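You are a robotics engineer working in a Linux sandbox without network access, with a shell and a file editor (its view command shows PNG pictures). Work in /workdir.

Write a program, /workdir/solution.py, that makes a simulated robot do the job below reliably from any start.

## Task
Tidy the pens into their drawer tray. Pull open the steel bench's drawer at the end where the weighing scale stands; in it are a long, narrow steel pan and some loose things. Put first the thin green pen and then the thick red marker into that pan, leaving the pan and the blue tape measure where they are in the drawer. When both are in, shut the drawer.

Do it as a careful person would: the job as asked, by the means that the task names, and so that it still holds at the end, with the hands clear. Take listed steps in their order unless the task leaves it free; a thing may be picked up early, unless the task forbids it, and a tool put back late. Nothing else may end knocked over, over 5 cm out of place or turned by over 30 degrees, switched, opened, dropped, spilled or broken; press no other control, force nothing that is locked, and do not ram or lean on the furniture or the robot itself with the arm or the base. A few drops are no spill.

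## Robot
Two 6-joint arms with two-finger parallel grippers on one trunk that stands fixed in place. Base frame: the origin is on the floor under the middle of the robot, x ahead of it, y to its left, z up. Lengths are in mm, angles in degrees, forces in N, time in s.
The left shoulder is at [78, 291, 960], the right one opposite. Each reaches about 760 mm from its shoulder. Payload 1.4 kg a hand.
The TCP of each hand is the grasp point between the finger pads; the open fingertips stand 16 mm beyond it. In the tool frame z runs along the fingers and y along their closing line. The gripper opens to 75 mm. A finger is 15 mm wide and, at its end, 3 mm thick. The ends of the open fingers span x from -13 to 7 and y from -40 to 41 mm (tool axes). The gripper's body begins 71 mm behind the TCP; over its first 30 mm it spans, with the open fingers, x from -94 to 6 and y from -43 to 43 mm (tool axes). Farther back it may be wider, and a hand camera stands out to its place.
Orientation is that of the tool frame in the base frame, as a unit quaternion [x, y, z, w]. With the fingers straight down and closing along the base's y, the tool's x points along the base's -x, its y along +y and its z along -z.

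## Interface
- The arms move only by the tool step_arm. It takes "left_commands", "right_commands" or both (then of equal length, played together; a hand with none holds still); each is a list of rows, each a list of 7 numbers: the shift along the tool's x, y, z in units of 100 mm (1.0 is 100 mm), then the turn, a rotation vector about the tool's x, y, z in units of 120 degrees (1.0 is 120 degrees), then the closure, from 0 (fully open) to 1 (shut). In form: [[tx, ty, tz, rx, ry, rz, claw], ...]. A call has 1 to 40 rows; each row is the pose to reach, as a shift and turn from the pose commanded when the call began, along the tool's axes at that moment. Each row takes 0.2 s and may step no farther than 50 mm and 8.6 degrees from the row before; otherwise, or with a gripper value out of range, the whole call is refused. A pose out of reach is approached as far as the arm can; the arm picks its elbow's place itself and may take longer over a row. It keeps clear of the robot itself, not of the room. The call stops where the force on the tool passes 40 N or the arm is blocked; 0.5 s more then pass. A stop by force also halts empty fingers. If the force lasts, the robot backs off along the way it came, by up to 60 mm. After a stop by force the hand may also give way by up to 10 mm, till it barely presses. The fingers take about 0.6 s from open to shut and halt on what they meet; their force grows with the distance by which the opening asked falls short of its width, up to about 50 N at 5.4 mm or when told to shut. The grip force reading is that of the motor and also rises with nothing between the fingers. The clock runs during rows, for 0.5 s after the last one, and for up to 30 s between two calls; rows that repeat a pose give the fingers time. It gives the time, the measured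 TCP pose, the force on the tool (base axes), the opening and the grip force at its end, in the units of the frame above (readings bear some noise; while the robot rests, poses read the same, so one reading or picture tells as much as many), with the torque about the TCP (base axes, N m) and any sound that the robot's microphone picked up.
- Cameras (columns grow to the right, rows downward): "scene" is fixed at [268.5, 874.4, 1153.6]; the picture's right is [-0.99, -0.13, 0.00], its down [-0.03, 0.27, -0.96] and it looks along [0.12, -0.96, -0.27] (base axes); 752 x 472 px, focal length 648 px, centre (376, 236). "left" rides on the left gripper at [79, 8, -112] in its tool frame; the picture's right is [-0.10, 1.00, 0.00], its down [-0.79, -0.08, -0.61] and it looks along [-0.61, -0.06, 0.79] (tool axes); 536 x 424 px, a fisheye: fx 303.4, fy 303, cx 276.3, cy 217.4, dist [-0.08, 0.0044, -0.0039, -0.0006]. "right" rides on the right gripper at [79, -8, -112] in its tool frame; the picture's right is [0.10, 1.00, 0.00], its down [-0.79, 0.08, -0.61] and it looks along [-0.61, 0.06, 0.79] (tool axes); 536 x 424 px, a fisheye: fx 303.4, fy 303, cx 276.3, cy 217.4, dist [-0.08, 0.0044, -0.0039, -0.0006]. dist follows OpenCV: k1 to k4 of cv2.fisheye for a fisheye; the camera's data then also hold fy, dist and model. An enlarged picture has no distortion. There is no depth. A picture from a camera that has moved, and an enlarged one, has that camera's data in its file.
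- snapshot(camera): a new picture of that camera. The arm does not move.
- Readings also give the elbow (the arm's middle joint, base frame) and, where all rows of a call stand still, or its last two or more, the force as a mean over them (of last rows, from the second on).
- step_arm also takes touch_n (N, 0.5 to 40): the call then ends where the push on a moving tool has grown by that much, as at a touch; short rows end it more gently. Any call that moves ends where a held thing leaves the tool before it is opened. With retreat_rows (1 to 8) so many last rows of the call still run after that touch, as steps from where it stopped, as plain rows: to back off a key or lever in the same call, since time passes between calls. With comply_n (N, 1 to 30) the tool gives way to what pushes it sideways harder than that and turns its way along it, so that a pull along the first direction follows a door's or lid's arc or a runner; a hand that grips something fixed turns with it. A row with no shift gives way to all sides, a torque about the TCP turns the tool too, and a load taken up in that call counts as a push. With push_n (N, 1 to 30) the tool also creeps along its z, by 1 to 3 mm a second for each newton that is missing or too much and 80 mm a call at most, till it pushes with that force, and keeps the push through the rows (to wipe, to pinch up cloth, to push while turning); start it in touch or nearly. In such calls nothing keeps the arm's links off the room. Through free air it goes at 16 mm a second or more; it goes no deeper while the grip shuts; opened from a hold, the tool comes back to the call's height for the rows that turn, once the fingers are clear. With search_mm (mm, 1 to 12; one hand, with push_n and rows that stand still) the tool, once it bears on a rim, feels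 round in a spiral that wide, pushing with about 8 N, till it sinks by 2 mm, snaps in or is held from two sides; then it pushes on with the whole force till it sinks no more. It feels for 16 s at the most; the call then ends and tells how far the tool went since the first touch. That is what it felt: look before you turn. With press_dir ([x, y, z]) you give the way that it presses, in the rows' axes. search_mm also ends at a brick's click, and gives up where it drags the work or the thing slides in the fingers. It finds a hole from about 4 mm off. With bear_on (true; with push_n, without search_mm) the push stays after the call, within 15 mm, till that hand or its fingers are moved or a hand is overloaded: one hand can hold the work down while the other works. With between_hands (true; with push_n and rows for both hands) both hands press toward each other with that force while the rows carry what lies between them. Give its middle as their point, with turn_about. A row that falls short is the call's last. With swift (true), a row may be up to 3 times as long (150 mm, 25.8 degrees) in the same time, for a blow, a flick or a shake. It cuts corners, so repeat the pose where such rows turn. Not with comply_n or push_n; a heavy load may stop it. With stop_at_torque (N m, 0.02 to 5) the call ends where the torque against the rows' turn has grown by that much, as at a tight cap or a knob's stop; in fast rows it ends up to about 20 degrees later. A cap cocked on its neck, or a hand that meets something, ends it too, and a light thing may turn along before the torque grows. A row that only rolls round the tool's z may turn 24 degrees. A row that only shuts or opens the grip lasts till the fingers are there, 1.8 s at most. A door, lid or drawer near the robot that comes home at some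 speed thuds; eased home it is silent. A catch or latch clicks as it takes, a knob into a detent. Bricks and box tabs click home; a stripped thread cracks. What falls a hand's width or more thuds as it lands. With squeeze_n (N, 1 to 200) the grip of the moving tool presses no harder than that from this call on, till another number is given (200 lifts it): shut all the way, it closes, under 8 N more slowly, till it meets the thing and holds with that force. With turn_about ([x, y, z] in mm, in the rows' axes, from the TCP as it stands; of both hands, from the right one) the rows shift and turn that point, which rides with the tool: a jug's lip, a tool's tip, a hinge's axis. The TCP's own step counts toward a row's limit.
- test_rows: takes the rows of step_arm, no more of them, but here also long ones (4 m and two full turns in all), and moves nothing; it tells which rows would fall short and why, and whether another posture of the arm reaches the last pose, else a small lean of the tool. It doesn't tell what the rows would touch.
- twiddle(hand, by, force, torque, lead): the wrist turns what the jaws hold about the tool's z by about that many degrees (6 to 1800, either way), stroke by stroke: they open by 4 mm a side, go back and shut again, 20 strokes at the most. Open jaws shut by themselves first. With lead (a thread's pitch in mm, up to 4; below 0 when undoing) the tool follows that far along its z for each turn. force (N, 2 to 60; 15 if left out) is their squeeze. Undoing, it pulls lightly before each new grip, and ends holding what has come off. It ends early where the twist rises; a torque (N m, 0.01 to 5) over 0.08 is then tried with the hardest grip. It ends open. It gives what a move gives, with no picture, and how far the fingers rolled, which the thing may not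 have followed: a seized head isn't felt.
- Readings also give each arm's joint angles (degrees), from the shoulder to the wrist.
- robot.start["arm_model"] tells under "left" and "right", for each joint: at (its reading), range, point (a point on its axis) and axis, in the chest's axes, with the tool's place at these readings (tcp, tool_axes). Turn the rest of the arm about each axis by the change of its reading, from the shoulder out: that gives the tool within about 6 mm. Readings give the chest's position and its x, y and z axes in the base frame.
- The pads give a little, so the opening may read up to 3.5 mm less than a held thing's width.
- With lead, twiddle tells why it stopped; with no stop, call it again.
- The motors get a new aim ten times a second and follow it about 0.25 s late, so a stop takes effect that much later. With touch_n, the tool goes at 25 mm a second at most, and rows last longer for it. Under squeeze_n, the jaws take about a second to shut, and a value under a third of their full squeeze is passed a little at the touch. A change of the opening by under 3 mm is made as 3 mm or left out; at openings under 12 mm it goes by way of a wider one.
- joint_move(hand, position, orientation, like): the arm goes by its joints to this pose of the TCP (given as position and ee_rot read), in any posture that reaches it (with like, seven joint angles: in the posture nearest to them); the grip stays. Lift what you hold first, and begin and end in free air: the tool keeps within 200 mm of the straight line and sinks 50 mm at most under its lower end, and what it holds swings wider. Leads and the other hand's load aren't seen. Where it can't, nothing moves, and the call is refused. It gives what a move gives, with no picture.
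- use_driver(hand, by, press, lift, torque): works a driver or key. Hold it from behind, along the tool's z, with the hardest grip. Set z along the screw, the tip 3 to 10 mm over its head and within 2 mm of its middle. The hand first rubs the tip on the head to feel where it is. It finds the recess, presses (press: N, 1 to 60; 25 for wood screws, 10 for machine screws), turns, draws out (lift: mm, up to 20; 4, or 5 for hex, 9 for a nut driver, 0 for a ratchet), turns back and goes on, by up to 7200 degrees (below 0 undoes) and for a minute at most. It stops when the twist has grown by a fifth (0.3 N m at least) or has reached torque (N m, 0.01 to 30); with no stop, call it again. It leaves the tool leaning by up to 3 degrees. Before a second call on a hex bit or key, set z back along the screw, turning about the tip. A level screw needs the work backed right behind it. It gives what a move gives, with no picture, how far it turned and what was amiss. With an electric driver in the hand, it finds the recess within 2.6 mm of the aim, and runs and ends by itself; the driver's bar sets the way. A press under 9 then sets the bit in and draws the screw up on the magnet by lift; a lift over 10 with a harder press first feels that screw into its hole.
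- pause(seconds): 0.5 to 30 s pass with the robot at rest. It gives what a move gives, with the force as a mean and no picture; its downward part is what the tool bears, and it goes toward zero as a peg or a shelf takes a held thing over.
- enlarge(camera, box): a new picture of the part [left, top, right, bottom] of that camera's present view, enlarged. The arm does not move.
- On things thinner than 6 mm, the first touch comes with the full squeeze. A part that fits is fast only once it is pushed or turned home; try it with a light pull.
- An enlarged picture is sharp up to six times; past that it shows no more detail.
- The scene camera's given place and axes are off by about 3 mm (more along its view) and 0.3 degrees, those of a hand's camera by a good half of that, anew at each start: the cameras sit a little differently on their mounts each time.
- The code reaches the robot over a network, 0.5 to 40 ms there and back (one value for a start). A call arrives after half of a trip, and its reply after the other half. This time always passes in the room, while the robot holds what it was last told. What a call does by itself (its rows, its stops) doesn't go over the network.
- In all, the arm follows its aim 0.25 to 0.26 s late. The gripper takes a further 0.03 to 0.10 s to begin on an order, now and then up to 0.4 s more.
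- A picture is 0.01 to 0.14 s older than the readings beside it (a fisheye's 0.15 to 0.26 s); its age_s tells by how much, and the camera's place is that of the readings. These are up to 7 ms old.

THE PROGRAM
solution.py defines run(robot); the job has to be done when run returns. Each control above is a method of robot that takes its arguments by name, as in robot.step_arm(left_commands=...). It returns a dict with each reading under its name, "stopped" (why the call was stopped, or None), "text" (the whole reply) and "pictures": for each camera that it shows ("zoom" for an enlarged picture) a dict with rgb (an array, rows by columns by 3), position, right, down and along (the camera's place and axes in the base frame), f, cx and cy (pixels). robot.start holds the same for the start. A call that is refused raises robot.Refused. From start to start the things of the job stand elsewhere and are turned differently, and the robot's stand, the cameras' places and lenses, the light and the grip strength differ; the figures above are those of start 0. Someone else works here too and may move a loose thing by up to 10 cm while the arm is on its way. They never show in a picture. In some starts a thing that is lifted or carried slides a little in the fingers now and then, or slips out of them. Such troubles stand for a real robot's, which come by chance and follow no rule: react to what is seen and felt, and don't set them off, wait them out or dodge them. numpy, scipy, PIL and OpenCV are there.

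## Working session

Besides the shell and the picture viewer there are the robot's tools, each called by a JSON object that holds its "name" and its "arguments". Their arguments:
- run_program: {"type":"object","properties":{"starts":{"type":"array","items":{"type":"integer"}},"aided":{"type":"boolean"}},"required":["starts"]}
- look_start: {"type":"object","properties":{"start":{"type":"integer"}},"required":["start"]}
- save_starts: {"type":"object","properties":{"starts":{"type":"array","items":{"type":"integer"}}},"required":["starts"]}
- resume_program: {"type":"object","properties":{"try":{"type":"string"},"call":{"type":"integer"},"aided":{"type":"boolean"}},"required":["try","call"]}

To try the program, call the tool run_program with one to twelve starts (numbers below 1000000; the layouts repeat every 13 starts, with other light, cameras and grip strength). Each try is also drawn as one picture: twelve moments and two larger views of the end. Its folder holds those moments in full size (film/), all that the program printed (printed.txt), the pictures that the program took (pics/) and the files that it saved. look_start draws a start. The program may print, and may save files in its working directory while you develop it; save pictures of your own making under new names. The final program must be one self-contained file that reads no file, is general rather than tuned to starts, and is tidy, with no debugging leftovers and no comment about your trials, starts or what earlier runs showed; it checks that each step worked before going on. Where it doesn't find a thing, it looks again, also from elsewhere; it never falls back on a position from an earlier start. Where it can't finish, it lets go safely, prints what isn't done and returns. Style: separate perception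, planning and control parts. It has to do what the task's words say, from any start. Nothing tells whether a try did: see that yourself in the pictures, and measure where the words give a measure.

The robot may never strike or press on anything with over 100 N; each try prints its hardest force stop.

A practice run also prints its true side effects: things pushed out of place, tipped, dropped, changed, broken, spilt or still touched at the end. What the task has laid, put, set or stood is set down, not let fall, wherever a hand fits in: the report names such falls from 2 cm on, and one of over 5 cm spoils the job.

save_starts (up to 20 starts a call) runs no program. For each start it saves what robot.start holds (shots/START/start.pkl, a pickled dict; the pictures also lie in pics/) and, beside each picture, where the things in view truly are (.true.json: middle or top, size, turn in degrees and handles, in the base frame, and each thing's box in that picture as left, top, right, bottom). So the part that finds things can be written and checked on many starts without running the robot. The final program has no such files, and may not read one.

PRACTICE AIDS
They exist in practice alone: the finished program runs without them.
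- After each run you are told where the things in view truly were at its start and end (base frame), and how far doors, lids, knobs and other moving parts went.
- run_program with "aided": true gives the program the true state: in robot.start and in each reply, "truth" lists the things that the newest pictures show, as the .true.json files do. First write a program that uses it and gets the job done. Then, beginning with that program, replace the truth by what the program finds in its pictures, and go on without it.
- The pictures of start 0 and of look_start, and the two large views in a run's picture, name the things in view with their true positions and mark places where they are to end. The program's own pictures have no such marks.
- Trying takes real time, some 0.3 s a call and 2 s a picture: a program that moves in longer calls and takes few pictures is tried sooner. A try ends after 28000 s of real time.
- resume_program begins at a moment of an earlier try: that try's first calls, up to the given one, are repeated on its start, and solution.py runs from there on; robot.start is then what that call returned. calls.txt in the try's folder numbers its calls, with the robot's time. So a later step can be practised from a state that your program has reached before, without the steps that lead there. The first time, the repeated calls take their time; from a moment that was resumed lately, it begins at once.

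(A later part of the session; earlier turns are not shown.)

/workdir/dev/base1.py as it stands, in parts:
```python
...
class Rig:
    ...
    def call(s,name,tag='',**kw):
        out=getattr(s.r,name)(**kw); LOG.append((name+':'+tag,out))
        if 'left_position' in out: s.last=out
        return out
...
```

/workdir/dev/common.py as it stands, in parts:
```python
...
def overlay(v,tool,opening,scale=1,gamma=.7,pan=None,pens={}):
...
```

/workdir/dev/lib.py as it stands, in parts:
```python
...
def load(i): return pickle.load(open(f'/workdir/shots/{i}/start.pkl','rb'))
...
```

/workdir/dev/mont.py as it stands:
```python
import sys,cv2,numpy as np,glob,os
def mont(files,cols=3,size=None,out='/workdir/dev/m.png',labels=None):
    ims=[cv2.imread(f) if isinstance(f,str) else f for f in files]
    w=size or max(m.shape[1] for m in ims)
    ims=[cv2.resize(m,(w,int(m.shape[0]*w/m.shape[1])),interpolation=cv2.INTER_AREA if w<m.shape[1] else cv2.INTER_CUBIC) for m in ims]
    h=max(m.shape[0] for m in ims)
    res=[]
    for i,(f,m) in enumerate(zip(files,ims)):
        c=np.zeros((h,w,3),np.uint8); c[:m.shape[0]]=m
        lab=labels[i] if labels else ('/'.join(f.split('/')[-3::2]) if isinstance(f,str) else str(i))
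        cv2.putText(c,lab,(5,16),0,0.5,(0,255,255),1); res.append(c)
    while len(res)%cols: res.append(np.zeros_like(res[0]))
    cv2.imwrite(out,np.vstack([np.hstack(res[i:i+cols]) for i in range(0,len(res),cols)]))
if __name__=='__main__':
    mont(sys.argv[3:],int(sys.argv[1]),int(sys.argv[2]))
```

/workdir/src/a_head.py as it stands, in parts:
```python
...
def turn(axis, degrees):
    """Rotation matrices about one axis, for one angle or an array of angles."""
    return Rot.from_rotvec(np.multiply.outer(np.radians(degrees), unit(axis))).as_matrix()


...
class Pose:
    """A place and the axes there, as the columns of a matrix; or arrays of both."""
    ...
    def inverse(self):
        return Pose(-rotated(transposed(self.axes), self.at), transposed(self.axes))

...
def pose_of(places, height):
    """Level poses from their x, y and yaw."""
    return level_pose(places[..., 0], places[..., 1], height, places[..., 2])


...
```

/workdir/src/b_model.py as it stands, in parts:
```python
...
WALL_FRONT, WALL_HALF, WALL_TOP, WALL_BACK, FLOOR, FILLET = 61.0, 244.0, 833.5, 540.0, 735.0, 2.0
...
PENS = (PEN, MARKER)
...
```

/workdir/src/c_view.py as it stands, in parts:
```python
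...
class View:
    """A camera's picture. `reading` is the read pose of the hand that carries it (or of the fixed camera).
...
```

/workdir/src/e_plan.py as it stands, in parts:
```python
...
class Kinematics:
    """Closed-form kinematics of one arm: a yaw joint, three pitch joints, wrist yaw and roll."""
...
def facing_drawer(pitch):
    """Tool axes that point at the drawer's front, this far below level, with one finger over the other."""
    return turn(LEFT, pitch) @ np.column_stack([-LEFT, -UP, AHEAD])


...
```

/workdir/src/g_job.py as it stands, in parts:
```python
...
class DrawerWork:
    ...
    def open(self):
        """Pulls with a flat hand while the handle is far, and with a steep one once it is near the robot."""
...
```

```bash
cd /workdir && cat dev/t17.py; cat dev/common.py; ls shots | head -30; cat > dev/t18.py <<'E'
import sys,pickle; sys.path.insert(0,'/workdir')
import numpy as np, solution as S
np.set_printoptions(precision=0,suppress=True,linewidth=200)
st=pickle.load(open('shots/0/start.pkl','rb'))
K=S.Kinematics(st,'right'); print(K.limits, K.lengths, K.wrist_in_tool)
for y in (-40,-90,-140):
  for yaw in (0,20,35):
    print('y',y,'yaw',yaw)
    for x in (290,330,380,430,480,530,580,630,680,720,760):
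        ps=np.arange(-10,91,2.)
        axes=S.turn(S.UP,yaw)@S.facing_drawer(ps)
        P=S.Pose(np.array([x,y,822.])-16*axes[...,2],axes)
        j,sp=K.inverse(P)
        ok=ps[sp>6]
        print('  tip x',x, (ok.min(),ok.max()) if len(ok) else None, j[np.argmax(sp>6)])
E
python dev/t18.py
```

```text
exec(open('/workdir/dev/common.py').read())
from multiprocessing import Pool
st=pickle.load(open('/workdir/shots/0/start.pkl','rb'))
arms={s:Kinematics(st,s) for s in SIDES}
LAY={0:((626,0),(164,-100,-90),(213,129,65),(119,113,-65)),1:((626,-50),(212,-61,-72),(274,221,-14),(98,171,-86)),2:((676,-50),(281,-82,-84),(178,166,139),(75,45,-86)),
3:((626,-50),(238,-116,-29),(221,77,157),(132,188,169)),4:((676,-50),(164,-107,-90),(250,194,-160),(111,133,97)),5:((626,-100),(145,-80,-90),(273,127,-20),(116,154,106)),
6:((626,-50),(219,-129,2),(245,133,-52),(94,103,-71)),7:((676,-100),(203,-155,179),(257,161,-10),(104,148,-75)),8:((626,-50),(164,-104,-90),(228,161,70),(116,164,101)),
9:((626,-50),(239,-131,-167),(256,155,83),(98,138,111)),10:((676,-100),(164,-102,-90),(261,104,164),(127,175,-120)),11:((676,-50),(240,-94,-68),(256,172,-133),(166,152,83)),12:((626,-50),(210,-103,117),(261,159,54),(139,139,67))}
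def describe(P,v,low):
    ms=[P._margins(v.side,v.tool(r)[None],v.gap,v.kind,v.held() if r>=low else None) for r in (0,30,60,HOVER)]
    t=v.tool(); 
    return '%s tilt %2.0f gap %.0f room %s spare %s way %s'%(v.side[0],np.degrees(np.arccos(-t.axes[2,2])),v.gap,np.min(ms,axis=0)[:3,0].round(),np.min(ms,axis=0)[3,0].round(),v.way_up[:2])
def job(k):
    H,pan,pen,mk=LAY[k]; loc=Locator(H); loc.drawer_moved(352,0)
    C=Contents(pose_of(np.array(pan,float),0),np.array([400,-95,770.]),{PEN:pose_of(np.array(pen,float),740.3),MARKER:pose_of(np.array(mk,float),744.2)})
    P=Planner(arms,loc,C); out=[]
    for kind in PENS:
        t0=time.time()
        try:
            g=P.grip(kind); l=P.lay(g)
        except Setback as e: out.append('%d %s'%(k,e)); continue
        r=P.route(g.side,g.tool(HOVER),l.tool(HOVER),2*kind.radius,g); *room,spare=P._margins(g.side,r,2*kind.radius,kind,g.held()); room=np.array(room)
        loc_=C.pan.inverse().times(l.pen)
        out.append('%2d %s s %3.0f %s | %s at %s drop %.0f | route room %.0f spare %.0f top %.0f turn %.0f t%.1f'%(k,kind.name[-3:],g.hand.at[0],describe(P,g,60),describe(P,l,0),place_of(loc_).round(),l.pen.at[2]-PAN_FLOOR-kind.radius,room.min(),spare.min(),r.at[:,2].max(),np.linalg.norm(r[0].change_to(r[-1])[3:]),time.time()-t0))
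        C.pens[kind]=pose_of(place_of(l.pen),PAN_FLOOR+kind.radius)
    return '\n'.join(out)
if __name__=='__main__':
    rng=np.random.default_rng(0); a=arms['left']
    for s in SIDES:
        rp=Pose(np.array([st[s+'_position']]),Rot.from_quat([st[s+'_ee_rot']]).as_matrix()); q,sp=arms[s].inverse(rp); print(q,st[s+'_joint angles'],sp,rotation_vector(arms[s].orientations(q)@transposed(rp.axes)),rp.place(arms[s].wrist_motors(rp)))
        print('rest',arms[s].inverse(resting_pose(s)[None]))
    print([arms['right'].inverse(p[None]) for p in front_viewpoints()],[p.at for p in front_viewpoints()], len(Planner.RADII))
    with Pool(2) as p:
        for o in p.imap(job,LAY): print(o,flush=True)
import sys,glob,pickle,time,os
os.environ['OMP_NUM_THREADS']='1'; os.environ['OPENBLAS_NUM_THREADS']='1'
sys.path.insert(0,'/workdir/dev')
from mont import mont
for f in sorted(glob.glob('/workdir/src/*.py')): exec(compile(open(f).read(),f,'exec'))
cv2.setNumThreads(1)
np.set_printoptions(precision=1, suppress=True, linewidth=220)
def shots(run,pat=''):
    L=pickle.load(open(f'/workdir/runs/{run}/log.pkl','rb')); last=None; T={}
    for n,o in L:
        for t in o.get('truth') or []:
            T[t['name']]=dict(t)
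            if t['name']=='tool drawer': now=t['now']
        for t in o.get('truth') or []: T[t['name']]['at_now']=now
    d=T['tool drawer']; H=np.array([d['handles'][0][0]+d['now'],d['handles'][0][1],0])
    for n,o in L:
        if 'left_position' in o: last=o
        if n.startswith('snapshot') and pat in n:
            h=list(o['pictures'])[0]
            if h=='scene': continue
            rp=Pose(np.array(last[h+'_position']),Rot.from_quat(last[h+'_ee_rot']).as_matrix())
            op=[t for t in o['truth'] if t['name']=='tool drawer'][0]['now']
            v=View(o['pictures'][h],rp,last[h+'_finger_gap'],rp.shifted(-H+op*AHEAD))
            v.name=run+':'+n[9:]; v.side=h; v.read=rp; v.H=H; v.q=np.array(last[h+'_joint angles'])[[0,1,3,4,5,6]]; v.start=L[0][1]
            v.opening=op
            v.truth={k:(np.array(t['centre'])-H+t['at_now']*AHEAD,t['yaw']) for k,t in T.items() if 'yaw' in t}
            yield v
def draw(im,v,P,col,scale,tool=None):
    uv=(v.project(P,tool)+.5)*scale-.5
    cv2.polylines(im,[(uv*16).astype(np.int32)],False,col,1,cv2.LINE_AA,4)
def overlay(v,tool,opening,scale=1,gamma=.7,pan=None,pens={}):
    im=cv2.resize((255*(v.rgb[:,:,::-1]/255.)**gamma).astype(np.uint8),None,fx=scale,fy=scale,interpolation=cv2.INTER_CUBIC)
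    m=furniture_match(v,tool,opening,8,pan); hits,seen=m.hits(np.zeros(7))
    for e,h,s in zip(m.ends,hits,seen):
        if s: draw(im,v,np.linspace(e[0],e[1],5)[1:-1],(0,255,0) if h>.3 else (0,0,255),scale,tool)
    if pan is not None:
        for l in pan_lines(): draw(im,v,pan.place(np.linspace(l.start,l.end,9)),(255,160,0),scale,tool)
    for k,p in pens.items():
        L,r=k.half_length,k.radius+3
        draw(im,v,p.place([[-L,-r,0],[0,-r,0],[L,-r,0],[L+8,0,0],[L,r,0],[0,r,0],[-L,r,0],[-L,-r,0]]),(255,0,255),scale,tool)
    return im
def yaw_of(p): return np.degrees(np.arctan2(p.axes[1,0],p.axes[0,0]))
RUNS=[os.path.basename(r) for r in sorted(glob.glob('/workdir/runs/00[57]*')) if not r.endswith(('start6','start13'))]
0
1
10
11
12
2
3
4
5
6
7
8
9
[[-148.  173.]
 [ -88.  118.]
 [   2.  175.]
 [ -88.   88.]
 [   2.  178.]
 [-118.  118.]] [264. 252.  74.] [ -44.    0. -166.]
y -40 yaw 0
  tip x 290 (np.float64(4.0), np.float64(90.0)) [ 81.  54. 138. -78. 170. -66.]
  tip x 330 (np.float64(6.0), np.float64(90.0)) [ 74.  53. 137. -80. 163. -70.]
  tip x 380 (np.float64(8.0), np.float64(90.0)) [ 65.  52. 133. -77. 154. -73.]
  tip x 430 (np.float64(8.0), np.float64(90.0)) [ 58.  55. 127. -77. 147. -77.]
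  tip x 480 (np.float64(6.0), np.float64(86.0)) [ 52.  59. 119. -79. 141. -82.]
  tip x 530 (np.float64(2.0), np.float64(76.0)) [ 47.  65. 109. -81. 137. -88.]
  tip x 580 (np.float64(-2.0), np.float64(66.0)) [ 42.  72.  96. -81. 132. -92.]
  tip x 630 (np.float64(-8.0), np.float64(54.0)) [ 38.  83.  78. -80. 128. -96.]
  tip x 680 (np.float64(-10.0), np.float64(42.0)) [ 35.  92.  57. -71. 124. -97.]
  tip x 720 (np.float64(-6.0), np.float64(28.0)) [ 32.  96.  41. -54. 122. -94.]
  tip x 760 None [ 30. 110.  14. -45. 120. -96.]
y -40 yaw 20
  tip x 290 (np.float64(16.0), np.float64(90.0)) [ 78.  41. 155. -78. 145. -66.]
  tip x 330 (np.float64(16.0), np.float64(90.0)) [ 69.  43. 153. -82. 137. -72.]
  tip x 380 (np.float64(16.0), np.float64(90.0)) [ 60.  44. 148. -82. 128. -77.]
  tip x 430 (np.float64(16.0), np.float64(90.0)) [ 52.  45. 142. -78. 120. -80.]
  tip x 480 (np.float64(12.0), np.float64(90.0)) [ 45.  51. 133. -81. 115. -84.]
  tip x 530 (np.float64(8.0), np.float64(80.0)) [ 40.  57. 123. -82. 110. -87.]
  tip x 580 (np.float64(4.0), np.float64(72.0)) [ 36.  63. 112. -81. 106. -89.]
  tip x 630 (np.float64(-2.0), np.float64(62.0)) [ 32.  72.  97. -81. 102. -90.]
  tip x 680 (np.float64(-10.0), np.float64(52.0)) [ 29.  84.  75. -80.  99. -92.]
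  tip x 720 (np.float64(-10.0), np.float64(42.0)) [ 27.  91.  59. -69.  97. -91.]
  tip x 760 (np.float64(-6.0), np.float64(28.0)) [ 25.  96.  41. -53.  95. -91.]
y -40 yaw 35
  tip x 290 (np.float64(24.0), np.float64(90.0)) [ 71.  32. 165. -78. 123. -73.]
  tip x 330 (np.float64(24.0), np.float64(90.0)) [ 62.  33. 161. -78. 114. -78.]
  tip x 380 (np.float64(22.0), np.float64(90.0)) [ 52.  37. 155. -79. 106. -84.]
  tip x 430 (np.float64(20.0), np.float64(90.0)) [ 44.  40. 148. -78.  98. -87.]
  tip x 480 (np.float64(16.0), np.float64(90.0)) [ 38.  46. 139. -79.  93. -89.]
  tip x 530 (np.float64(12.0), np.float64(84.0)) [ 33.  52. 129. -79.  88. -90.]
  tip x 580 (np.float64(6.0), np.float64(74.0)) [ 29.  60. 117. -81.  84. -91.]
  tip x 630 (np.float64(0.0), np.float64(64.0)) [ 26.  69. 102. -81.  81. -90.]
  tip x 680 (np.float64(-8.0), np.float64(54.0)) [ 23.  81.  81. -80.  78. -88.]
  tip x 720 (np.float64(-10.0), np.float64(44.0)) [ 22.  89.  63. -72.  77. -88.]
  tip x 760 (np.float64(-10.0), np.float64(32.0)) [ 20.  99.  39. -58.  75. -87.]
y -90 yaw 0
  tip x 290 (np.float64(6.0), np.float64(90.0)) [ 79.  51. 150. -82. 168. -61.]
  tip x 330 (np.float64(10.0), np.float64(90.0)) [ 70.  47. 149. -78. 158. -64.]
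  tip x 380 (np.float64(12.0), np.float64(90.0)) [ 61.  47. 145. -78. 149. -70.]
  tip x 430 (np.float64(12.0), np.float64(90.0)) [ 53.  49. 138. -77. 141. -75.]
  tip x 480 (np.float64(10.0), np.float64(90.0)) [ 47.  53. 130. -78. 136. -80.]
  tip x 530 (np.float64(6.0), np.float64(82.0)) [ 41.  59. 120. -81. 131. -85.]
  tip x 580 (np.float64(2.0), np.float64(72.0)) [ 37.  66. 108. -81. 127. -88.]
  tip x 630 (np.float64(-4.0), np.float64(62.0)) [ 33.  75.  91. -81. 123. -93.]
  tip x 680 (np.float64(-10.0), np.float64(50.0)) [ 30.  86.  70. -78. 119. -96.]
  tip x 720 (np.float64(-10.0), np.float64(38.0)) [ 28.  93.  52. -67. 117. -95.]
  tip x 760 (np.float64(0.0), np.float64(22.0)) [ 26.  93.  41. -44. 116. -90.]
y -90 yaw 20
  tip x 290 (np.float64(20.0), np.float64(90.0)) [ 74.  36. 166. -81. 140. -65.]
  tip x 330 (np.float64(22.0), np.float64(90.0)) [ 64.  34. 163. -79. 130. -70.]
  tip x 380 (np.float64(22.0), np.float64(90.0)) [ 53.  36. 158. -78. 120. -76.]
  tip x 430 (np.float64(20.0), np.float64(90.0)) [ 45.  40. 150. -78. 113. -81.]
  tip x 480 (np.float64(16.0), np.float64(90.0)) [ 39.  46. 142. -81. 108. -85.]
  tip x 530 (np.float64(12.0), np.float64(86.0)) [ 34.  52. 132. -81. 103. -87.]
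  tip x 580 (np.float64(8.0), np.float64(78.0)) [ 29.  58. 120. -80.  99. -89.]
  tip x 630 (np.float64(2.0), np.float64(68.0)) [ 26.  66. 106. -80.  96. -90.]
  tip x 680 (np.float64(-6.0), np.float64(56.0)) [ 24.  78.  87. -81.  94. -90.]
  tip x 720 (np.float64(-10.0), np.float64(48.0)) [ 22.  87.  69. -75.  92. -90.]
  tip x 760 (np.float64(-10.0), np.float64(36.0)) [ 20.  95.  49. -63.  90. -90.]
y -90 yaw 35
  tip x 290 (np.float64(38.0), np.float64(90.0)) [ 62.   7. 169. -44. 111. -73.]
  tip x 330 (np.float64(32.0), np.float64(90.0)) [ 53.  19. 168. -64. 105. -80.]
  tip x 380 (np.float64(26.0), np.float64(90.0)) [ 43.  31. 163. -78.  98. -86.]
  tip x 430 (np.float64(22.0), np.float64(90.0)) [ 36.  37. 155. -80.  91. -90.]
  tip x 480 (np.float64(18.0), np.float64(90.0)) [ 30.  43. 146. -81.  85. -92.]
  tip x 530 (np.float64(14.0), np.float64(90.0)) [ 26.  49. 135. -80.  81. -92.]
  tip x 580 (np.float64(8.0), np.float64(80.0)) [ 22.  57. 123. -82.  77. -92.]
  tip x 630 (np.float64(2.0), np.float64(70.0)) [ 20.  66. 108. -82.  75. -91.]
  tip x 680 (np.float64(-4.0), np.float64(58.0)) [ 18.  75.  90. -80.  73. -89.]
  tip x 720 (np.float64(-10.0), np.float64(48.0)) [ 16.  86.  71. -77.  72. -87.]
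  tip x 760 (np.float64(-10.0), np.float64(38.0)) [ 15.  94.  51. -65.  70. -86.]
y -140 yaw 0
  tip x 290 (np.float64(10.0), np.float64(90.0)) [ 76.  46. 161. -81. 163. -55.]
  tip x 330 (np.float64(14.0), np.float64(90.0)) [ 65.  43. 160. -82. 152. -62.]
  tip x 380 (np.float64(16.0), np.float64(90.0)) [ 55.  42. 155. -80. 142. -69.]
  tip x 430 (np.float64(16.0), np.float64(90.0)) [ 46.  43. 148. -78. 134. -74.]
  tip x 480 (np.float64(14.0), np.float64(90.0)) [ 40.  47. 139. -78. 129. -79.]
  tip x 530 (np.float64(10.0), np.float64(88.0)) [ 35.  54. 129. -80. 124. -83.]
  tip x 580 (np.float64(6.0), np.float64(78.0)) [ 31.  60. 117. -80. 121. -86.]
  tip x 630 (np.float64(0.0), np.float64(66.0)) [ 28.  69. 102. -81. 118. -90.]
  tip x 680 (np.float64(-8.0), np.float64(56.0)) [ 25.  81.  82. -81. 115. -94.]
  tip x 720 (np.float64(-10.0), np.float64(46.0)) [ 23.  89.  64. -74. 113. -94.]
  tip x 760 (np.float64(-10.0), np.float64(32.0)) [ 21.  98.  42. -60. 111. -94.]
y -140 yaw 20
  tip x 290 (np.float64(42.0), np.float64(90.0)) [ 60.  -1. 168. -26. 119. -60.]
  tip x 330 (np.float64(36.0), np.float64(90.0)) [ 52.  10. 168. -47. 116. -70.]
  tip x 380 (np.float64(26.0), np.float64(90.0)) [ 44.  30. 166. -77. 111. -79.]
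  tip x 430 (np.float64(22.0), np.float64(90.0)) [ 36.  37. 158. -82. 105. -84.]
  tip x 480 (np.float64(20.0), np.float64(90.0)) [ 30.  40. 148. -78. 100. -86.]
  tip x 530 (np.float64(16.0), np.float64(90.0)) [ 26.  47. 138. -78.  96. -88.]
  tip x 580 (np.float64(10.0), np.float64(82.0)) [ 23.  55. 126. -81.  93. -90.]
  tip x 630 (np.float64(4.0), np.float64(72.0)) [ 20.  63. 112. -81.  90. -90.]
  tip x 680 (np.float64(-2.0), np.float64(60.0)) [ 18.  72.  96. -80.  88. -90.]
  tip x 720 (np.float64(-10.0), np.float64(52.0)) [ 16.  84.  76. -80.  86. -89.]
  tip x 760 (np.float64(-10.0), np.float64(40.0)) [ 15.  91.  58. -69.  85. -89.]
y -140 yaw 35
  tip x 290 (np.float64(50.0), np.float64(90.0)) [ 50. -11. 168. -15.  99. -79.]
  tip x 330 (np.float64(44.0), np.float64(90.0)) [ 41.  -1. 168. -32.  95. -86.]
  tip x 380 (np.float64(30.0), np.float64(90.0)) [ 32.  23. 169. -72.  88. -91.]
  tip x 430 (np.float64(24.0), np.float64(90.0)) [ 26.  34. 161. -80.  82. -94.]
  tip x 480 (np.float64(20.0), np.float64(90.0)) [ 21.  40. 151. -80.  77. -95.]
  tip x 530 (np.float64(16.0), np.float64(90.0)) [ 18.  46. 140. -79.  73. -95.]
  tip x 580 (np.float64(10.0), np.float64(84.0)) [ 15.  54. 127. -81.  70. -94.]
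  tip x 630 (np.float64(4.0), np.float64(74.0)) [ 13.  63. 113. -82.  68. -92.]
  tip x 680 (np.float64(-2.0), np.float64(62.0)) [ 12.  72.  96. -80.  67. -89.]
  tip x 720 (np.float64(-10.0), np.float64(52.0)) [ 11.  85.  75. -81.  66. -86.]
  tip x 760 (np.float64(-10.0), np.float64(40.0)) [ 10.  91.  57. -69.  65. -85.]
```

```bash
cd /workdir && sed -i 's/loc.drawer_moved(352,0)/loc.drawer_moved(float(sys.argv[1]),0)/' dev/t17.py && python dev/t17.py 340 | tail -26; echo; python dev/t17.py 315 | tail -26
```

```text
 0 pen s -13 l tilt 12 gap 36 room [55. 29. 29.] spare 26.0 way [-0. -0.] | l tilt 21 gap 21 room [22. 26. 29.] spare 18.0 way [-0.2  0.1] at [-6. 20. -2.] drop 3 | route room 44 spare 12 top 870 turn 157 t4.5
 0 ker s   6 l tilt 17 gap 39 room [38. 14. 20.] spare 24.0 way [0.1 0.1] | l tilt 16 gap 28 room [12. 14. 18.] spare 12.0 way [-0.1  0.2] at [-16. -10.  -4.] drop 6 | route room 28 spare 12 top 858 turn 36 t4.5
 1 pen s  14 l tilt 24 gap 27 room [10.  5. 14.] spare 11.0 way [-0.3 -0.2] | l tilt 30 gap 21 room [27. 15. 17.] spare 12.0 way [-0.2  0.1] at [-18.  19. -10.] drop 5 | route room 21 spare 12 top 856 turn 68 t4.6
 1 ker s  18 r tilt 24 gap 32 room [18.  7. 22.] spare 10.0 way [ 0.2 -0.4] | r tilt 21 gap 28 room [14. 17. 22.] spare 15.0 way [0. 0.] at [-11. -15.  -9.] drop 3 | route room 35 spare 10 top 872 turn 7 t4.4
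 2 pen s -15 r tilt 19 gap 34 room [57. 12. 36.] spare 2.0 way [-0.1 -0.1] | r tilt 23 gap 21 room [19. 20. 25.] spare 17.0 way [-0.3 -0. ] at [ 1. 25.  1.] drop 2 | route room 32 spare 3 top 870 turn 140 t4.6
 2 ker s  17 r tilt 24 gap 23 room [0. 1. 9.] spare 4.0 way [ 0.1 -0.1] | r tilt 20 gap 28 room [12. 13. 14.] spare 16.0 way [-0.3 -0.2] at [-16.   2.   4.] drop 6 | route room 14 spare 4 top 860 turn 41 t4.5
 3 pen s  -3 r tilt 18 gap 37 room [47. 25. 67.] spare 14.0 way [-0.2 -0. ] | r tilt 18 gap 21 room [24. 28. 33.] spare 35.0 way [-0.1 -0. ] at [   1.   18. -180.] drop 1 | route room 33 spare 15 top 851 turn 6 t4.5
 3 ker s -26 r tilt 35 gap 45 room [38.  2.  5.] spare 5.0 way [ 0.1 -0.5] | r tilt 12 gap 28 room [16. 18. 12.] spare 12.0 way [-0. -0.] at [ 29. -10. -22.] drop 9 | route room 9 spare 7 top 904 turn 140 t4.6
 4 pen s  36 l tilt 25 gap 36 room [36. 12. 33.] spare 14.0 way [-0.2 -0.2] | l tilt 33 gap 21 room [18. 21. 25.] spare 15.0 way [-0.1  0.1] at [ -9.  23. 177.] drop 4 | route room 32 spare 11 top 853 turn 114 t4.6
 4 ker s -27 r tilt 22 gap 31 room [30. 10. 18.] spare 9.0 way [ 0.1 -0.3] | r tilt 18 gap 28 room [19. 16. 16.] spare 13.0 way [0. 0.] at [ 13. -13.   7.] drop 5 | route room 25 spare 9 top 873 turn 180 t4.4
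 5 pen s -19 l tilt 23 gap 40 room [65. 39. 55.] spare 19.0 way [-0.3  0.1] | l tilt 29 gap 21 room [23. 19. 20.] spare 18.0 way [-0.1  0.1] at [-16.  19.  -3.] drop 3 | route room 34 spare 18 top 852 turn 75 t4.6
 5 ker s -23 r tilt 24 gap 33 room [36. 15. 22.] spare 14.0 way [ 0.1 -0.2] | r tilt 20 gap 28 room [18. 21. 17.] spare 25.0 way [ 0.1 -0.2] at [ -20.  -22. -172.] drop 4 | route room 33 spare 14 top 856 turn 9 t4.6
 6 pen s   3 r tilt 22 gap 35 room [83. 37. 66.] spare 6.0 way [-0.1 -0.2] | r tilt 18 gap 21 room [22. 28. 29.] spare 39.0 way [-0.1 -0.1] at [  5.  20. 179.] drop 1 | route room 43 spare 9 top 870 turn 129 t4.3
 6 ker s  15 r tilt 11 gap 33 room [16.  9. 15.] spare 9.0 way [ 0.2 -0. ] | r tilt  7 gap 28 room [18. 23. 17.] spare 13.0 way [-0.   0.1] at [-20. -19.  11.] drop 7 | route room 21 spare 9 top 859 turn 84 t4.4
 7 pen s -21 r tilt 31 gap 40 room [57. 14. 71.] spare 3.0 way [-0.3 -0.1] | r tilt 24 gap 21 room [34. 15. 16.] spare 23.0 way [-0.1  0.2] at [-22.  15. 163.] drop 6 | route room 35 spare 13 top 859 turn 35 t4.5
 7 ker s  13 r tilt  7 gap 33 room [24. 11. 19.] spare 9.0 way [ 0. -0.] | r tilt 17 gap 28 room [11. 23. 13.] spare 12.0 way [-0.1 -0.3] at [ 20. -25. 172.] drop 8 | route room 21 spare 9 top 858 turn 70 t4.7
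 8 pen s -19 l tilt 19 gap 33 room [68. 14. 27.] spare 18.0 way [-0.1 -0.2] | l tilt 28 gap 21 room [20. 20. 24.] spare 16.0 way [-0.2  0.2] at [-11.  21.  -3.] drop 4 | route room 33 spare 9 top 853 turn 164 t4.6
 8 ker s -27 r tilt 21 gap 31 room [36. 12. 30.] spare 12.0 way [ 0.1 -0.4] | r tilt 19 gap 28 room [18. 19. 16.] spare 13.0 way [0. 0.] at [ 15. -14.   8.] drop 3 | route room 42 spare 9 top 896 turn 177 t4.8
 9 pen s -19 r tilt 30 gap 38 room [80. 33. 28.] spare 8.0 way [-0.2 -0.2] | r tilt 22 gap 21 room [24. 18. 31.] spare 54.0 way [-0.2 -0. ] at [  -3.   18. -178.] drop 4 | route room 34 spare 13 top 856 turn 69 t4.8
 9 ker s -32 r tilt  6 gap 41 room [23. 12. 10.] spare 9.0 way [ 0.1 -0. ] | r tilt 11 gap 28 room [15. 17. 11.] spare 15.0 way [-0.1 -0.1] at [ 28. -22. -14.] drop 9 | route room 13 spare 9 top 862 turn 71 t4.6
10 pen s  27 r tilt 27 gap 38 room [45. 20. 57.] spare 10.0 way [-0.2 -0. ] | r tilt 22 gap 21 room [27. 24. 25.] spare 15.0 way [0. 0.] at [ -10.   18. -173.] drop 2 | route room 43 spare 11 top 872 turn 68 t4.8
10 ker s  -3 r tilt 32 gap 47 room [36.  4. 27.] spare 5.0 way [ 0.  -0.4] | r tilt 23 gap 28 room [17. 17. 25.] spare 16.0 way [0. 0.] at [  11.  -15. -172.] drop 3 | route room 23 spare 5 top 898 turn 143 t4.9
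11 pen s  36 l tilt 26 gap 28 room [38. 16. 23.] spare 17.0 way [-0.2 -0.1] | l tilt 41 gap 21 room [21. 15. 23.] spare 11.0 way [-0.2  0.1] at [-12.  20. 175.] drop 9 | route room 26 spare 10 top 853 turn 121 t4.6
11 ker s -35 r tilt 25 gap 47 room [51. 22. 27.] spare 19.0 way [-0.2 -0.1] | r tilt 14 gap 28 room [13. 15. 19.] spare 16.0 way [-0.2  0.2] at [ -8. -11.  -4.] drop 4 | route room 31 spare 9 top 859 turn 157 t4.6
12 pen s -20 l tilt 24 gap 30 room [67. 14. 36.] spare 26.0 way [-0.2 -0.2] | l tilt 33 gap 21 room [22. 20. 17.] spare 15.0 way [-0.1  0.1] at [ 18. -19. 173.] drop 4 | route room 40 spare 12 top 871 turn 125 t4.6
12 ker s  -9 r tilt 22 gap 40 room [50. 17. 45.] spare 15.0 way [ 0.  -0.4] | r tilt 19 gap 28 room [15. 20. 24.] spare 18.0 way [0. 0.] at [  8.  16. 174.] drop 1 | route room 35 spare 14 top 871 turn 137 t4.7

 0 pen s -11 l tilt 15 gap 40 room [55. 27. 26.] spare 31.0 way [-0.1 -0. ] | l tilt 24 gap 21 room [21. 22. 26.] spare 16.0 way [-0.2  0.1] at [-8. 21. -2.] drop 4 | route room 42 spare 12 top 870 turn 158 t4.5
 0 ker s  11 l tilt 18 gap 46 room [35. 12. 20.] spare 27.0 way [0.  0.1] | l tilt 22 gap 28 room [10. 13. 17.] spare 13.0 way [-0.1  0.2] at [-18.  -5.  -2.] drop 7 | route room 26 spare 14 top 858 turn 35 t4.9
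 1 pen s   1 l tilt 26 gap 22 room [ 9.  1. 15.] spare 11.0 way [-0.4 -0.2] | l tilt 31 gap 21 room [25. 14. 14.] spare 13.0 way [-0.1  0.1] at [-22.  19. -12.] drop 3 | route room 23 spare 14 top 853 turn 70 t4.8
 1 ker s  17 r tilt 25 gap 31 room [18.  5. 25.] spare 10.0 way [ 0.2 -0.4] | r tilt 21 gap 28 room [13. 14. 22.] spare 14.0 way [ 0. -0.] at [-15. -15. -10.] drop 4 | route room 36 spare 10 top 873 turn 6 t4.7
 2 pen s  -3 l tilt 11 gap 27 room [62. 11. 28.] spare 9.0 way [-0.2 -0. ] | l tilt 37 gap 21 room [11. -5.  6.] spare 5.0 way [-0.2  0. ] at [-33. -23. -21.] drop 9 | route room 27 spare 5 top 872 turn 124 t4.8
 2 ker s  17 r tilt 22 gap 23 room [-0. -2.  5.] spare 7.0 way [ 0.1 -0. ] | r tilt 29 gap 28 room [15. 16. 16.] spare 13.0 way [-0.4 -0.2] at [-21.  26.  -2.] drop 5 | route room 9 spare 7 top 857 turn 45 t4.6
 3 pen s  -3 r tilt 21 gap 37 room [46. 21. 67.] spare 12.0 way [-0.2 -0. ] | r tilt 21 gap 21 room [25. 24. 31.] spare 37.0 way [-0.2 -0.1] at [  -4.   18. -179.] drop 2 | route room 46 spare 12 top 870 turn 6 t4.8
3 there is no room to take the red marker
 4 pen s  35 l tilt 25 gap 24 room [39. 10. 28.] spare 13.0 way [-0.2 -0.1] | l tilt 36 gap 21 room [19. 18. 21.] spare 13.0 way [-0.1  0.1] at [-14.  22. 176.] drop 6 | route room 32 spare 11 top 853 turn 115 t4.1
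 4 ker s -33 r tilt 25 gap 30 room [30.  7. 22.] spare 9.0 way [ 0.  -0.2] | r tilt 18 gap 28 room [19. 14. 16.] spare 12.0 way [0. 0.] at [ 19. -12.   6.] drop 7 | route room 25 spare 6 top 874 turn 178 t4.2
 5 pen s -19 l tilt 25 gap 31 room [70. 20. 44.] spare 12.0 way [-0.4  0.1] | l tilt 32 gap 21 room [22. 18. 18.] spare 16.0 way [-0.1  0.1] at [-18.  20.  -3.] drop 4 | route room 34 spare 17 top 853 turn 76 t4.2
 5 ker s -32 r tilt 24 gap 33 room [38. 14. 21.] spare 12.0 way [ 0.1 -0.2] | r tilt 22 gap 28 room [18. 18. 18.] spare 12.0 way [0. 0.] at [ 17. -15.   6.] drop 3 | route room 35 spare 7 top 932 turn 170 t4.1
 6 pen s  22 l tilt 22 gap 40 room [67. 20. 46.] spare 14.0 way [-0.2  0.1] | l tilt 40 gap 21 room [19.  0. 21.] spare 4.0 way [-0.1  0. ] at [-13.  -2.  25.] drop 8 | route room 37 spare 4 top 875 turn 85 t4.0
 6 ker s  15 r tilt  8 gap 35 room [15.  5.  6.] spare 9.0 way [ 0. -0.] | r tilt 16 gap 28 room [10. 15. 11.] spare 18.0 way [-0.1 -0.2] at [-26.  31.  -5.] drop 9 | route room 8 spare 8 top 899 turn 73 t4.0
7 there is no room to take the green pen
 7 ker s  14 r tilt  3 gap 37 room [21.  5. 19.] spare 8.0 way [ 0.  -0.1] | r tilt 16 gap 28 room [22. 17. 17.] spare 10.0 way [-0.1 -0.3] at [ 20. -19. 169.] drop 9 | route room 20 spare 8 top 858 turn 66 t4.0
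 8 pen s -19 l tilt 21 gap 32 room [68. 13. 26.] spare 18.0 way [-0.2 -0.2] | l tilt 30 gap 21 room [20. 19. 20.] spare 15.0 way [-0.1  0.1] at [-15.  21.  -5.] drop 4 | route room 33 spare 6 top 853 turn 165 t4.0
 8 ker s -28 r tilt 21 gap 29 room [35.  9. 31.] spare 11.0 way [ 0.1 -0.4] | r tilt 18 gap 28 room [18. 18. 15.] spare 12.0 way [0. 0.] at [ 15. -14.   7.] drop 4 | route room 42 spare 9 top 897 turn 176 t3.7
 9 pen s -21 r tilt 31 gap 34 room [82. 35. 25.] spare 1.0 way [-0.1 -0.1] | r tilt 22 gap 21 room [22. 20. 28.] spare 40.0 way [-0.1  0. ] at [ -4.  21. 179.] drop 5 | route room 30 spare 4 top 857 turn 73 t4.1
 9 ker s -37 r tilt 26 gap 29 room [25.  2. 14.] spare 6.0 way [ 0.1 -0.2] | r tilt 24 gap 28 room [18. 20. 21.] spare 41.0 way [-0.1 -0.1] at [ -15.  -20. -174.] drop 5 | route room 20 spare 6 top 857 turn 92 t4.2
10 pen s  28 r tilt 31 gap 36 room [45. 16. 35.] spare 8.0 way [-0.2 -0. ] | r tilt 24 gap 21 room [28. 23. 23.] spare 16.0 way [0. 0.] at [ -12.   18. -172.] drop 2 | route room 35 spare 9 top 872 turn 67 t3.9
10 ker s -33 l tilt  8 gap 37 room [22.  3.  5.] spare 6.0 way [0. 0.] | l tilt 39 gap 28 room [6. 6. 7.] spare 5.0 way [-0.1  0.1] at [-32.  24. -15.] drop 13 | route room 6 spare 6 top 856 turn 44 t4.2
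11 pen s  33 l tilt 26 gap 25 room [41. 11. 29.] spare 12.0 way [-0.4 -0.2] | l tilt 44 gap 21 room [19. 10. 19.] spare 6.0 way [-0.2  0.2] at [-13.  18. 168.] drop 10 | route room 27 spare 8 top 853 turn 127 t4.0
11 ker s -36 r tilt 28 gap 47 room [46. 17. 30.] spare 17.0 way [-0.2 -0.2] | r tilt 19 gap 28 room [15. 13. 13.] spare 12.0 way [-0.3  0.2] at [-21.  -9.  -6.] drop 3 | route room 35 spare 6 top 857 turn 159 t4.1
12 pen s -19 l tilt 26 gap 28 room [66. 13. 34.] spare 25.0 way [-0.3 -0.2] | l tilt 36 gap 21 room [21. 20. 16.] spare 15.0 way [-0.2  0.1] at [ 19. -20. 171.] drop 5 | route room 36 spare 13 top 871 turn 127 t4.0
12 ker s -10 r tilt 24 gap 39 room [48. 13. 43.] spare 12.0 way [-0.  -0.4] | r tilt 21 gap 28 room [16. 18. 23.] spare 17.0 way [0. 0.] at [ 13.  16. 172.] drop 2 | route room 34 spare 11 top 871 turn 138 t4.5
```

```bash
cd /workdir && ls runs; for r in runs/00[57]*; do echo $r; grep -i -h "pull\|reach" $r/printed.txt | cut -c1-200 | head -8; done | head -100
```

```text
002_start1
003_start4
004_start0
004_start7
005_start1
005_start13
005_start2
006_start0
007_start10
007_start11
007_start12
007_start17
007_start20
007_start26
007_start3
007_start5
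007_start6
007_start8
007_start9
008_start0
runs/005_start1
pull right t 15.7 aim [387.8 -83.1 793.2] err [14.4  6.4 -2.1] rot [ 1.4 -0.2  1.6] F [13.0, 1.7, -1.7] gap 11.8 50.5 stop None
pull right t 24.5 aim [231.  -81.6 798.6] err [24.4  0.3  0. ] rot [-1.2 -1.6 -0.4] F [12.6, 3.6, -8.9] gap 11.8 49.6 stop None
["right hand out of reach, approached as far as the arm canrow 20 (row 20: the arm would meet the robot's body; short by 5.0 mm and 0.0 degrees)"]
runs/005_start13
pull right t 15.6 aim [386.8 -30.4 790. ] err [23.  -1.2  3.7] rot [-1.8 -2.5 -0.2] F [10.9, 1.2, -0.4] gap 11.5 50.0 stop None
pull right t 24.0 aim [231.  -32.8 792.6] err [12.8 -0.8 -3.6] rot [ 0.1 -1.6 -1.2] F [5.1, 3.1, -3.2] gap 0.0 34.3 stop None
runs/005_start2
pull right t 16.6 aim [444.6 -83.  798.5] err [10.5  5.9 -2.6] rot [2.1 0.2 1.1] F [12.7, 3.1, -2.8] gap 10.1 59.2 stop None
pull right t 25.8 aim [281.  -82.4 802.2] err [12.4  4.5 -1.4] rot [ 0.8 -0.2  0. ] F [13.1, 3.0, -9.6] gap 11.9 59.5 stop None
runs/007_start10
UNREACHABLE look [-87.8] [ 32.1  71.4  13.8  94.9  90.  -47.9]
UNREACHABLE look [-93.3] [30.  71.5 13.8 94.8 90.  -5. ]
UNREACHABLE look [-89.] [30.3 71.4 13.8 94.8 90.  30.3]
UNREACHABLE look [-59.5] [28.7 72.2 13.8 92.5 80.1 98.8]
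runs/007_start11
UNREACHABLE look [-21.8] [ 28.   70.2  13.8  96.   90.  -52. ]
UNREACHABLE look [-30.] [25.9 70.4 13.8 95.8 90.  -9.1]
UNREACHABLE look [-25.3] [26.1 70.3 13.8 95.9 90.  26.1]
UNREACHABLE look [-4.5] [24.3 69.5 17.3 92.5 80.  94.4]
runs/007_start12
runs/007_start17
UNREACHABLE look [-35.5] [ 27.6  70.5  13.8  95.8  90.  -52.4]
UNREACHABLE look [-43.9] [25.5 70.7 13.8 95.7 90.  -9.5]
UNREACHABLE look [-39.3] [25.7 70.6 13.8 95.7 90.  25.7]
UNREACHABLE look [-13.8] [24.  71.5 13.8 94.1 80.  94. ]
runs/007_start20
UNREACHABLE look [-57.2] [ 33.2  70.9  13.8  95.4  90.  -46.8]
UNREACHABLE look [-62.] [31.1 71.  13.8 95.3 90.  -3.9]
UNREACHABLE look [-57.7] [31.3 70.9 13.8 95.3 90.  31.3]
UNREACHABLE look [-27.] [29.7 71.7 13.8 92.8 80.1 99.8]
runs/007_start26
runs/007_start3
runs/007_start5
UNREACHABLE look [-8.4] [ 35.2  69.9  13.8  96.4  90.  -44.8]
UNREACHABLE look [-8.9] [33.  70.  13.8 96.3 90.  -2. ]
UNREACHABLE look [-8.4] [33.3 69.9 13.8 96.4 90.  33.2]
runs/007_start6
UNREACHABLE look [-236.8] [ 22.7  73.7  13.8  92.5  90.  -57.3]
UNREACHABLE look [-248.5] [ 21.   73.8  13.8  92.4  90.  -14. ]
UNREACHABLE look [-243.4] [21.1 73.8 13.8 92.4 90.  21.1]
UNREACHABLE look [-223.3] [19.6 74.7 13.8 91.6 80.  89.6]
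UNREACHABLE look [-176.4] [ 13.8  72.8  13.8  93.4  90.  -66.2]
UNREACHABLE look [-193.4] [ 12.1  73.1  13.8  93.2  90.  -22.9]
UNREACHABLE look [-187.9] [12.2 73.  13.8 93.3 90.  12.2]
UNREACHABLE look [-176.9] [10.6 74.1 13.8 93.9 80.1 80.4]
runs/007_start8
runs/007_start9
```

```bash
cd /workdir && cat > dev/ov.py <<'E'
# usage: ov.py run call [call...]  -> overlay of logged looks
exec(open('/workdir/dev/common.py').read())
run=glob.glob('/workdir/runs/'+sys.argv[1])[0]; L=pickle.load(open(run+'/log.pkl','rb')); K={l['call']:l for l in pickle.load(open(run+'/looks.pkl','rb'))}
fs=[]
for c in map(int,sys.argv[2:]):
    l=K[c]; v=View(l['source'],L[c][1]['pictures'][l['source']],Pose(*l['reading']),l['gap']); v.tool=Pose(*l['tool']); v.opening=l['opening']
    pan=None if l['pan'] is None else pose_of(l['pan'],0)
    pens={k:pose_of(l['pens'][k.name],FLOOR+k.radius) for k in PENS if k.name in l['pens']}
    im=overlay(v,v.tool,v.opening,2,pan=pan,pens=pens); cv2.putText(im,str(c),(10,30),0,1,(255,255,255),2); f='/tmp/ov%d.png'%c; cv2.imwrite(f,im); fs.append(f)
os.system('cd /workdir; python dev/mont.py %d %d %s'%(min(len(fs),2 if len(fs)<5 else 3),900 if len(fs)<5 else 640,' '.join(fs)))
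E
cat dev/mont.py; python dev/ov.py 008_start0 154 157 174 191
```

```text
import sys,cv2,numpy as np,glob,os
def mont(files,cols=3,size=None,out='/workdir/dev/m.png',labels=None):
    ims=[cv2.imread(f) if isinstance(f,str) else f for f in files]
    w=size or max(m.shape[1] for m in ims)
    ims=[cv2.resize(m,(w,int(m.shape[0]*w/m.shape[1])),interpolation=cv2.INTER_AREA if w<m.shape[1] else cv2.INTER_CUBIC) for m in ims]
    h=max(m.shape[0] for m in ims)
    res=[]
    for i,(f,m) in enumerate(zip(files,ims)):
        c=np.zeros((h,w,3),np.uint8); c[:m.shape[0]]=m
        lab=labels[i] if labels else ('/'.join(f.split('/')[-3::2]) if isinstance(f,str) else str(i))
        cv2.putText(c,lab,(5,16),0,0.5,(0,255,255),1); res.append(c)
    while len(res)%cols: res.append(np.zeros_like(res[0]))
    cv2.imwrite(out,np.vstack([np.hstack(res[i:i+cols]) for i in range(0,len(res),cols)]))
if __name__=='__main__':
    mont(sys.argv[3:],int(sys.argv[1]),int(sys.argv[2]))
```

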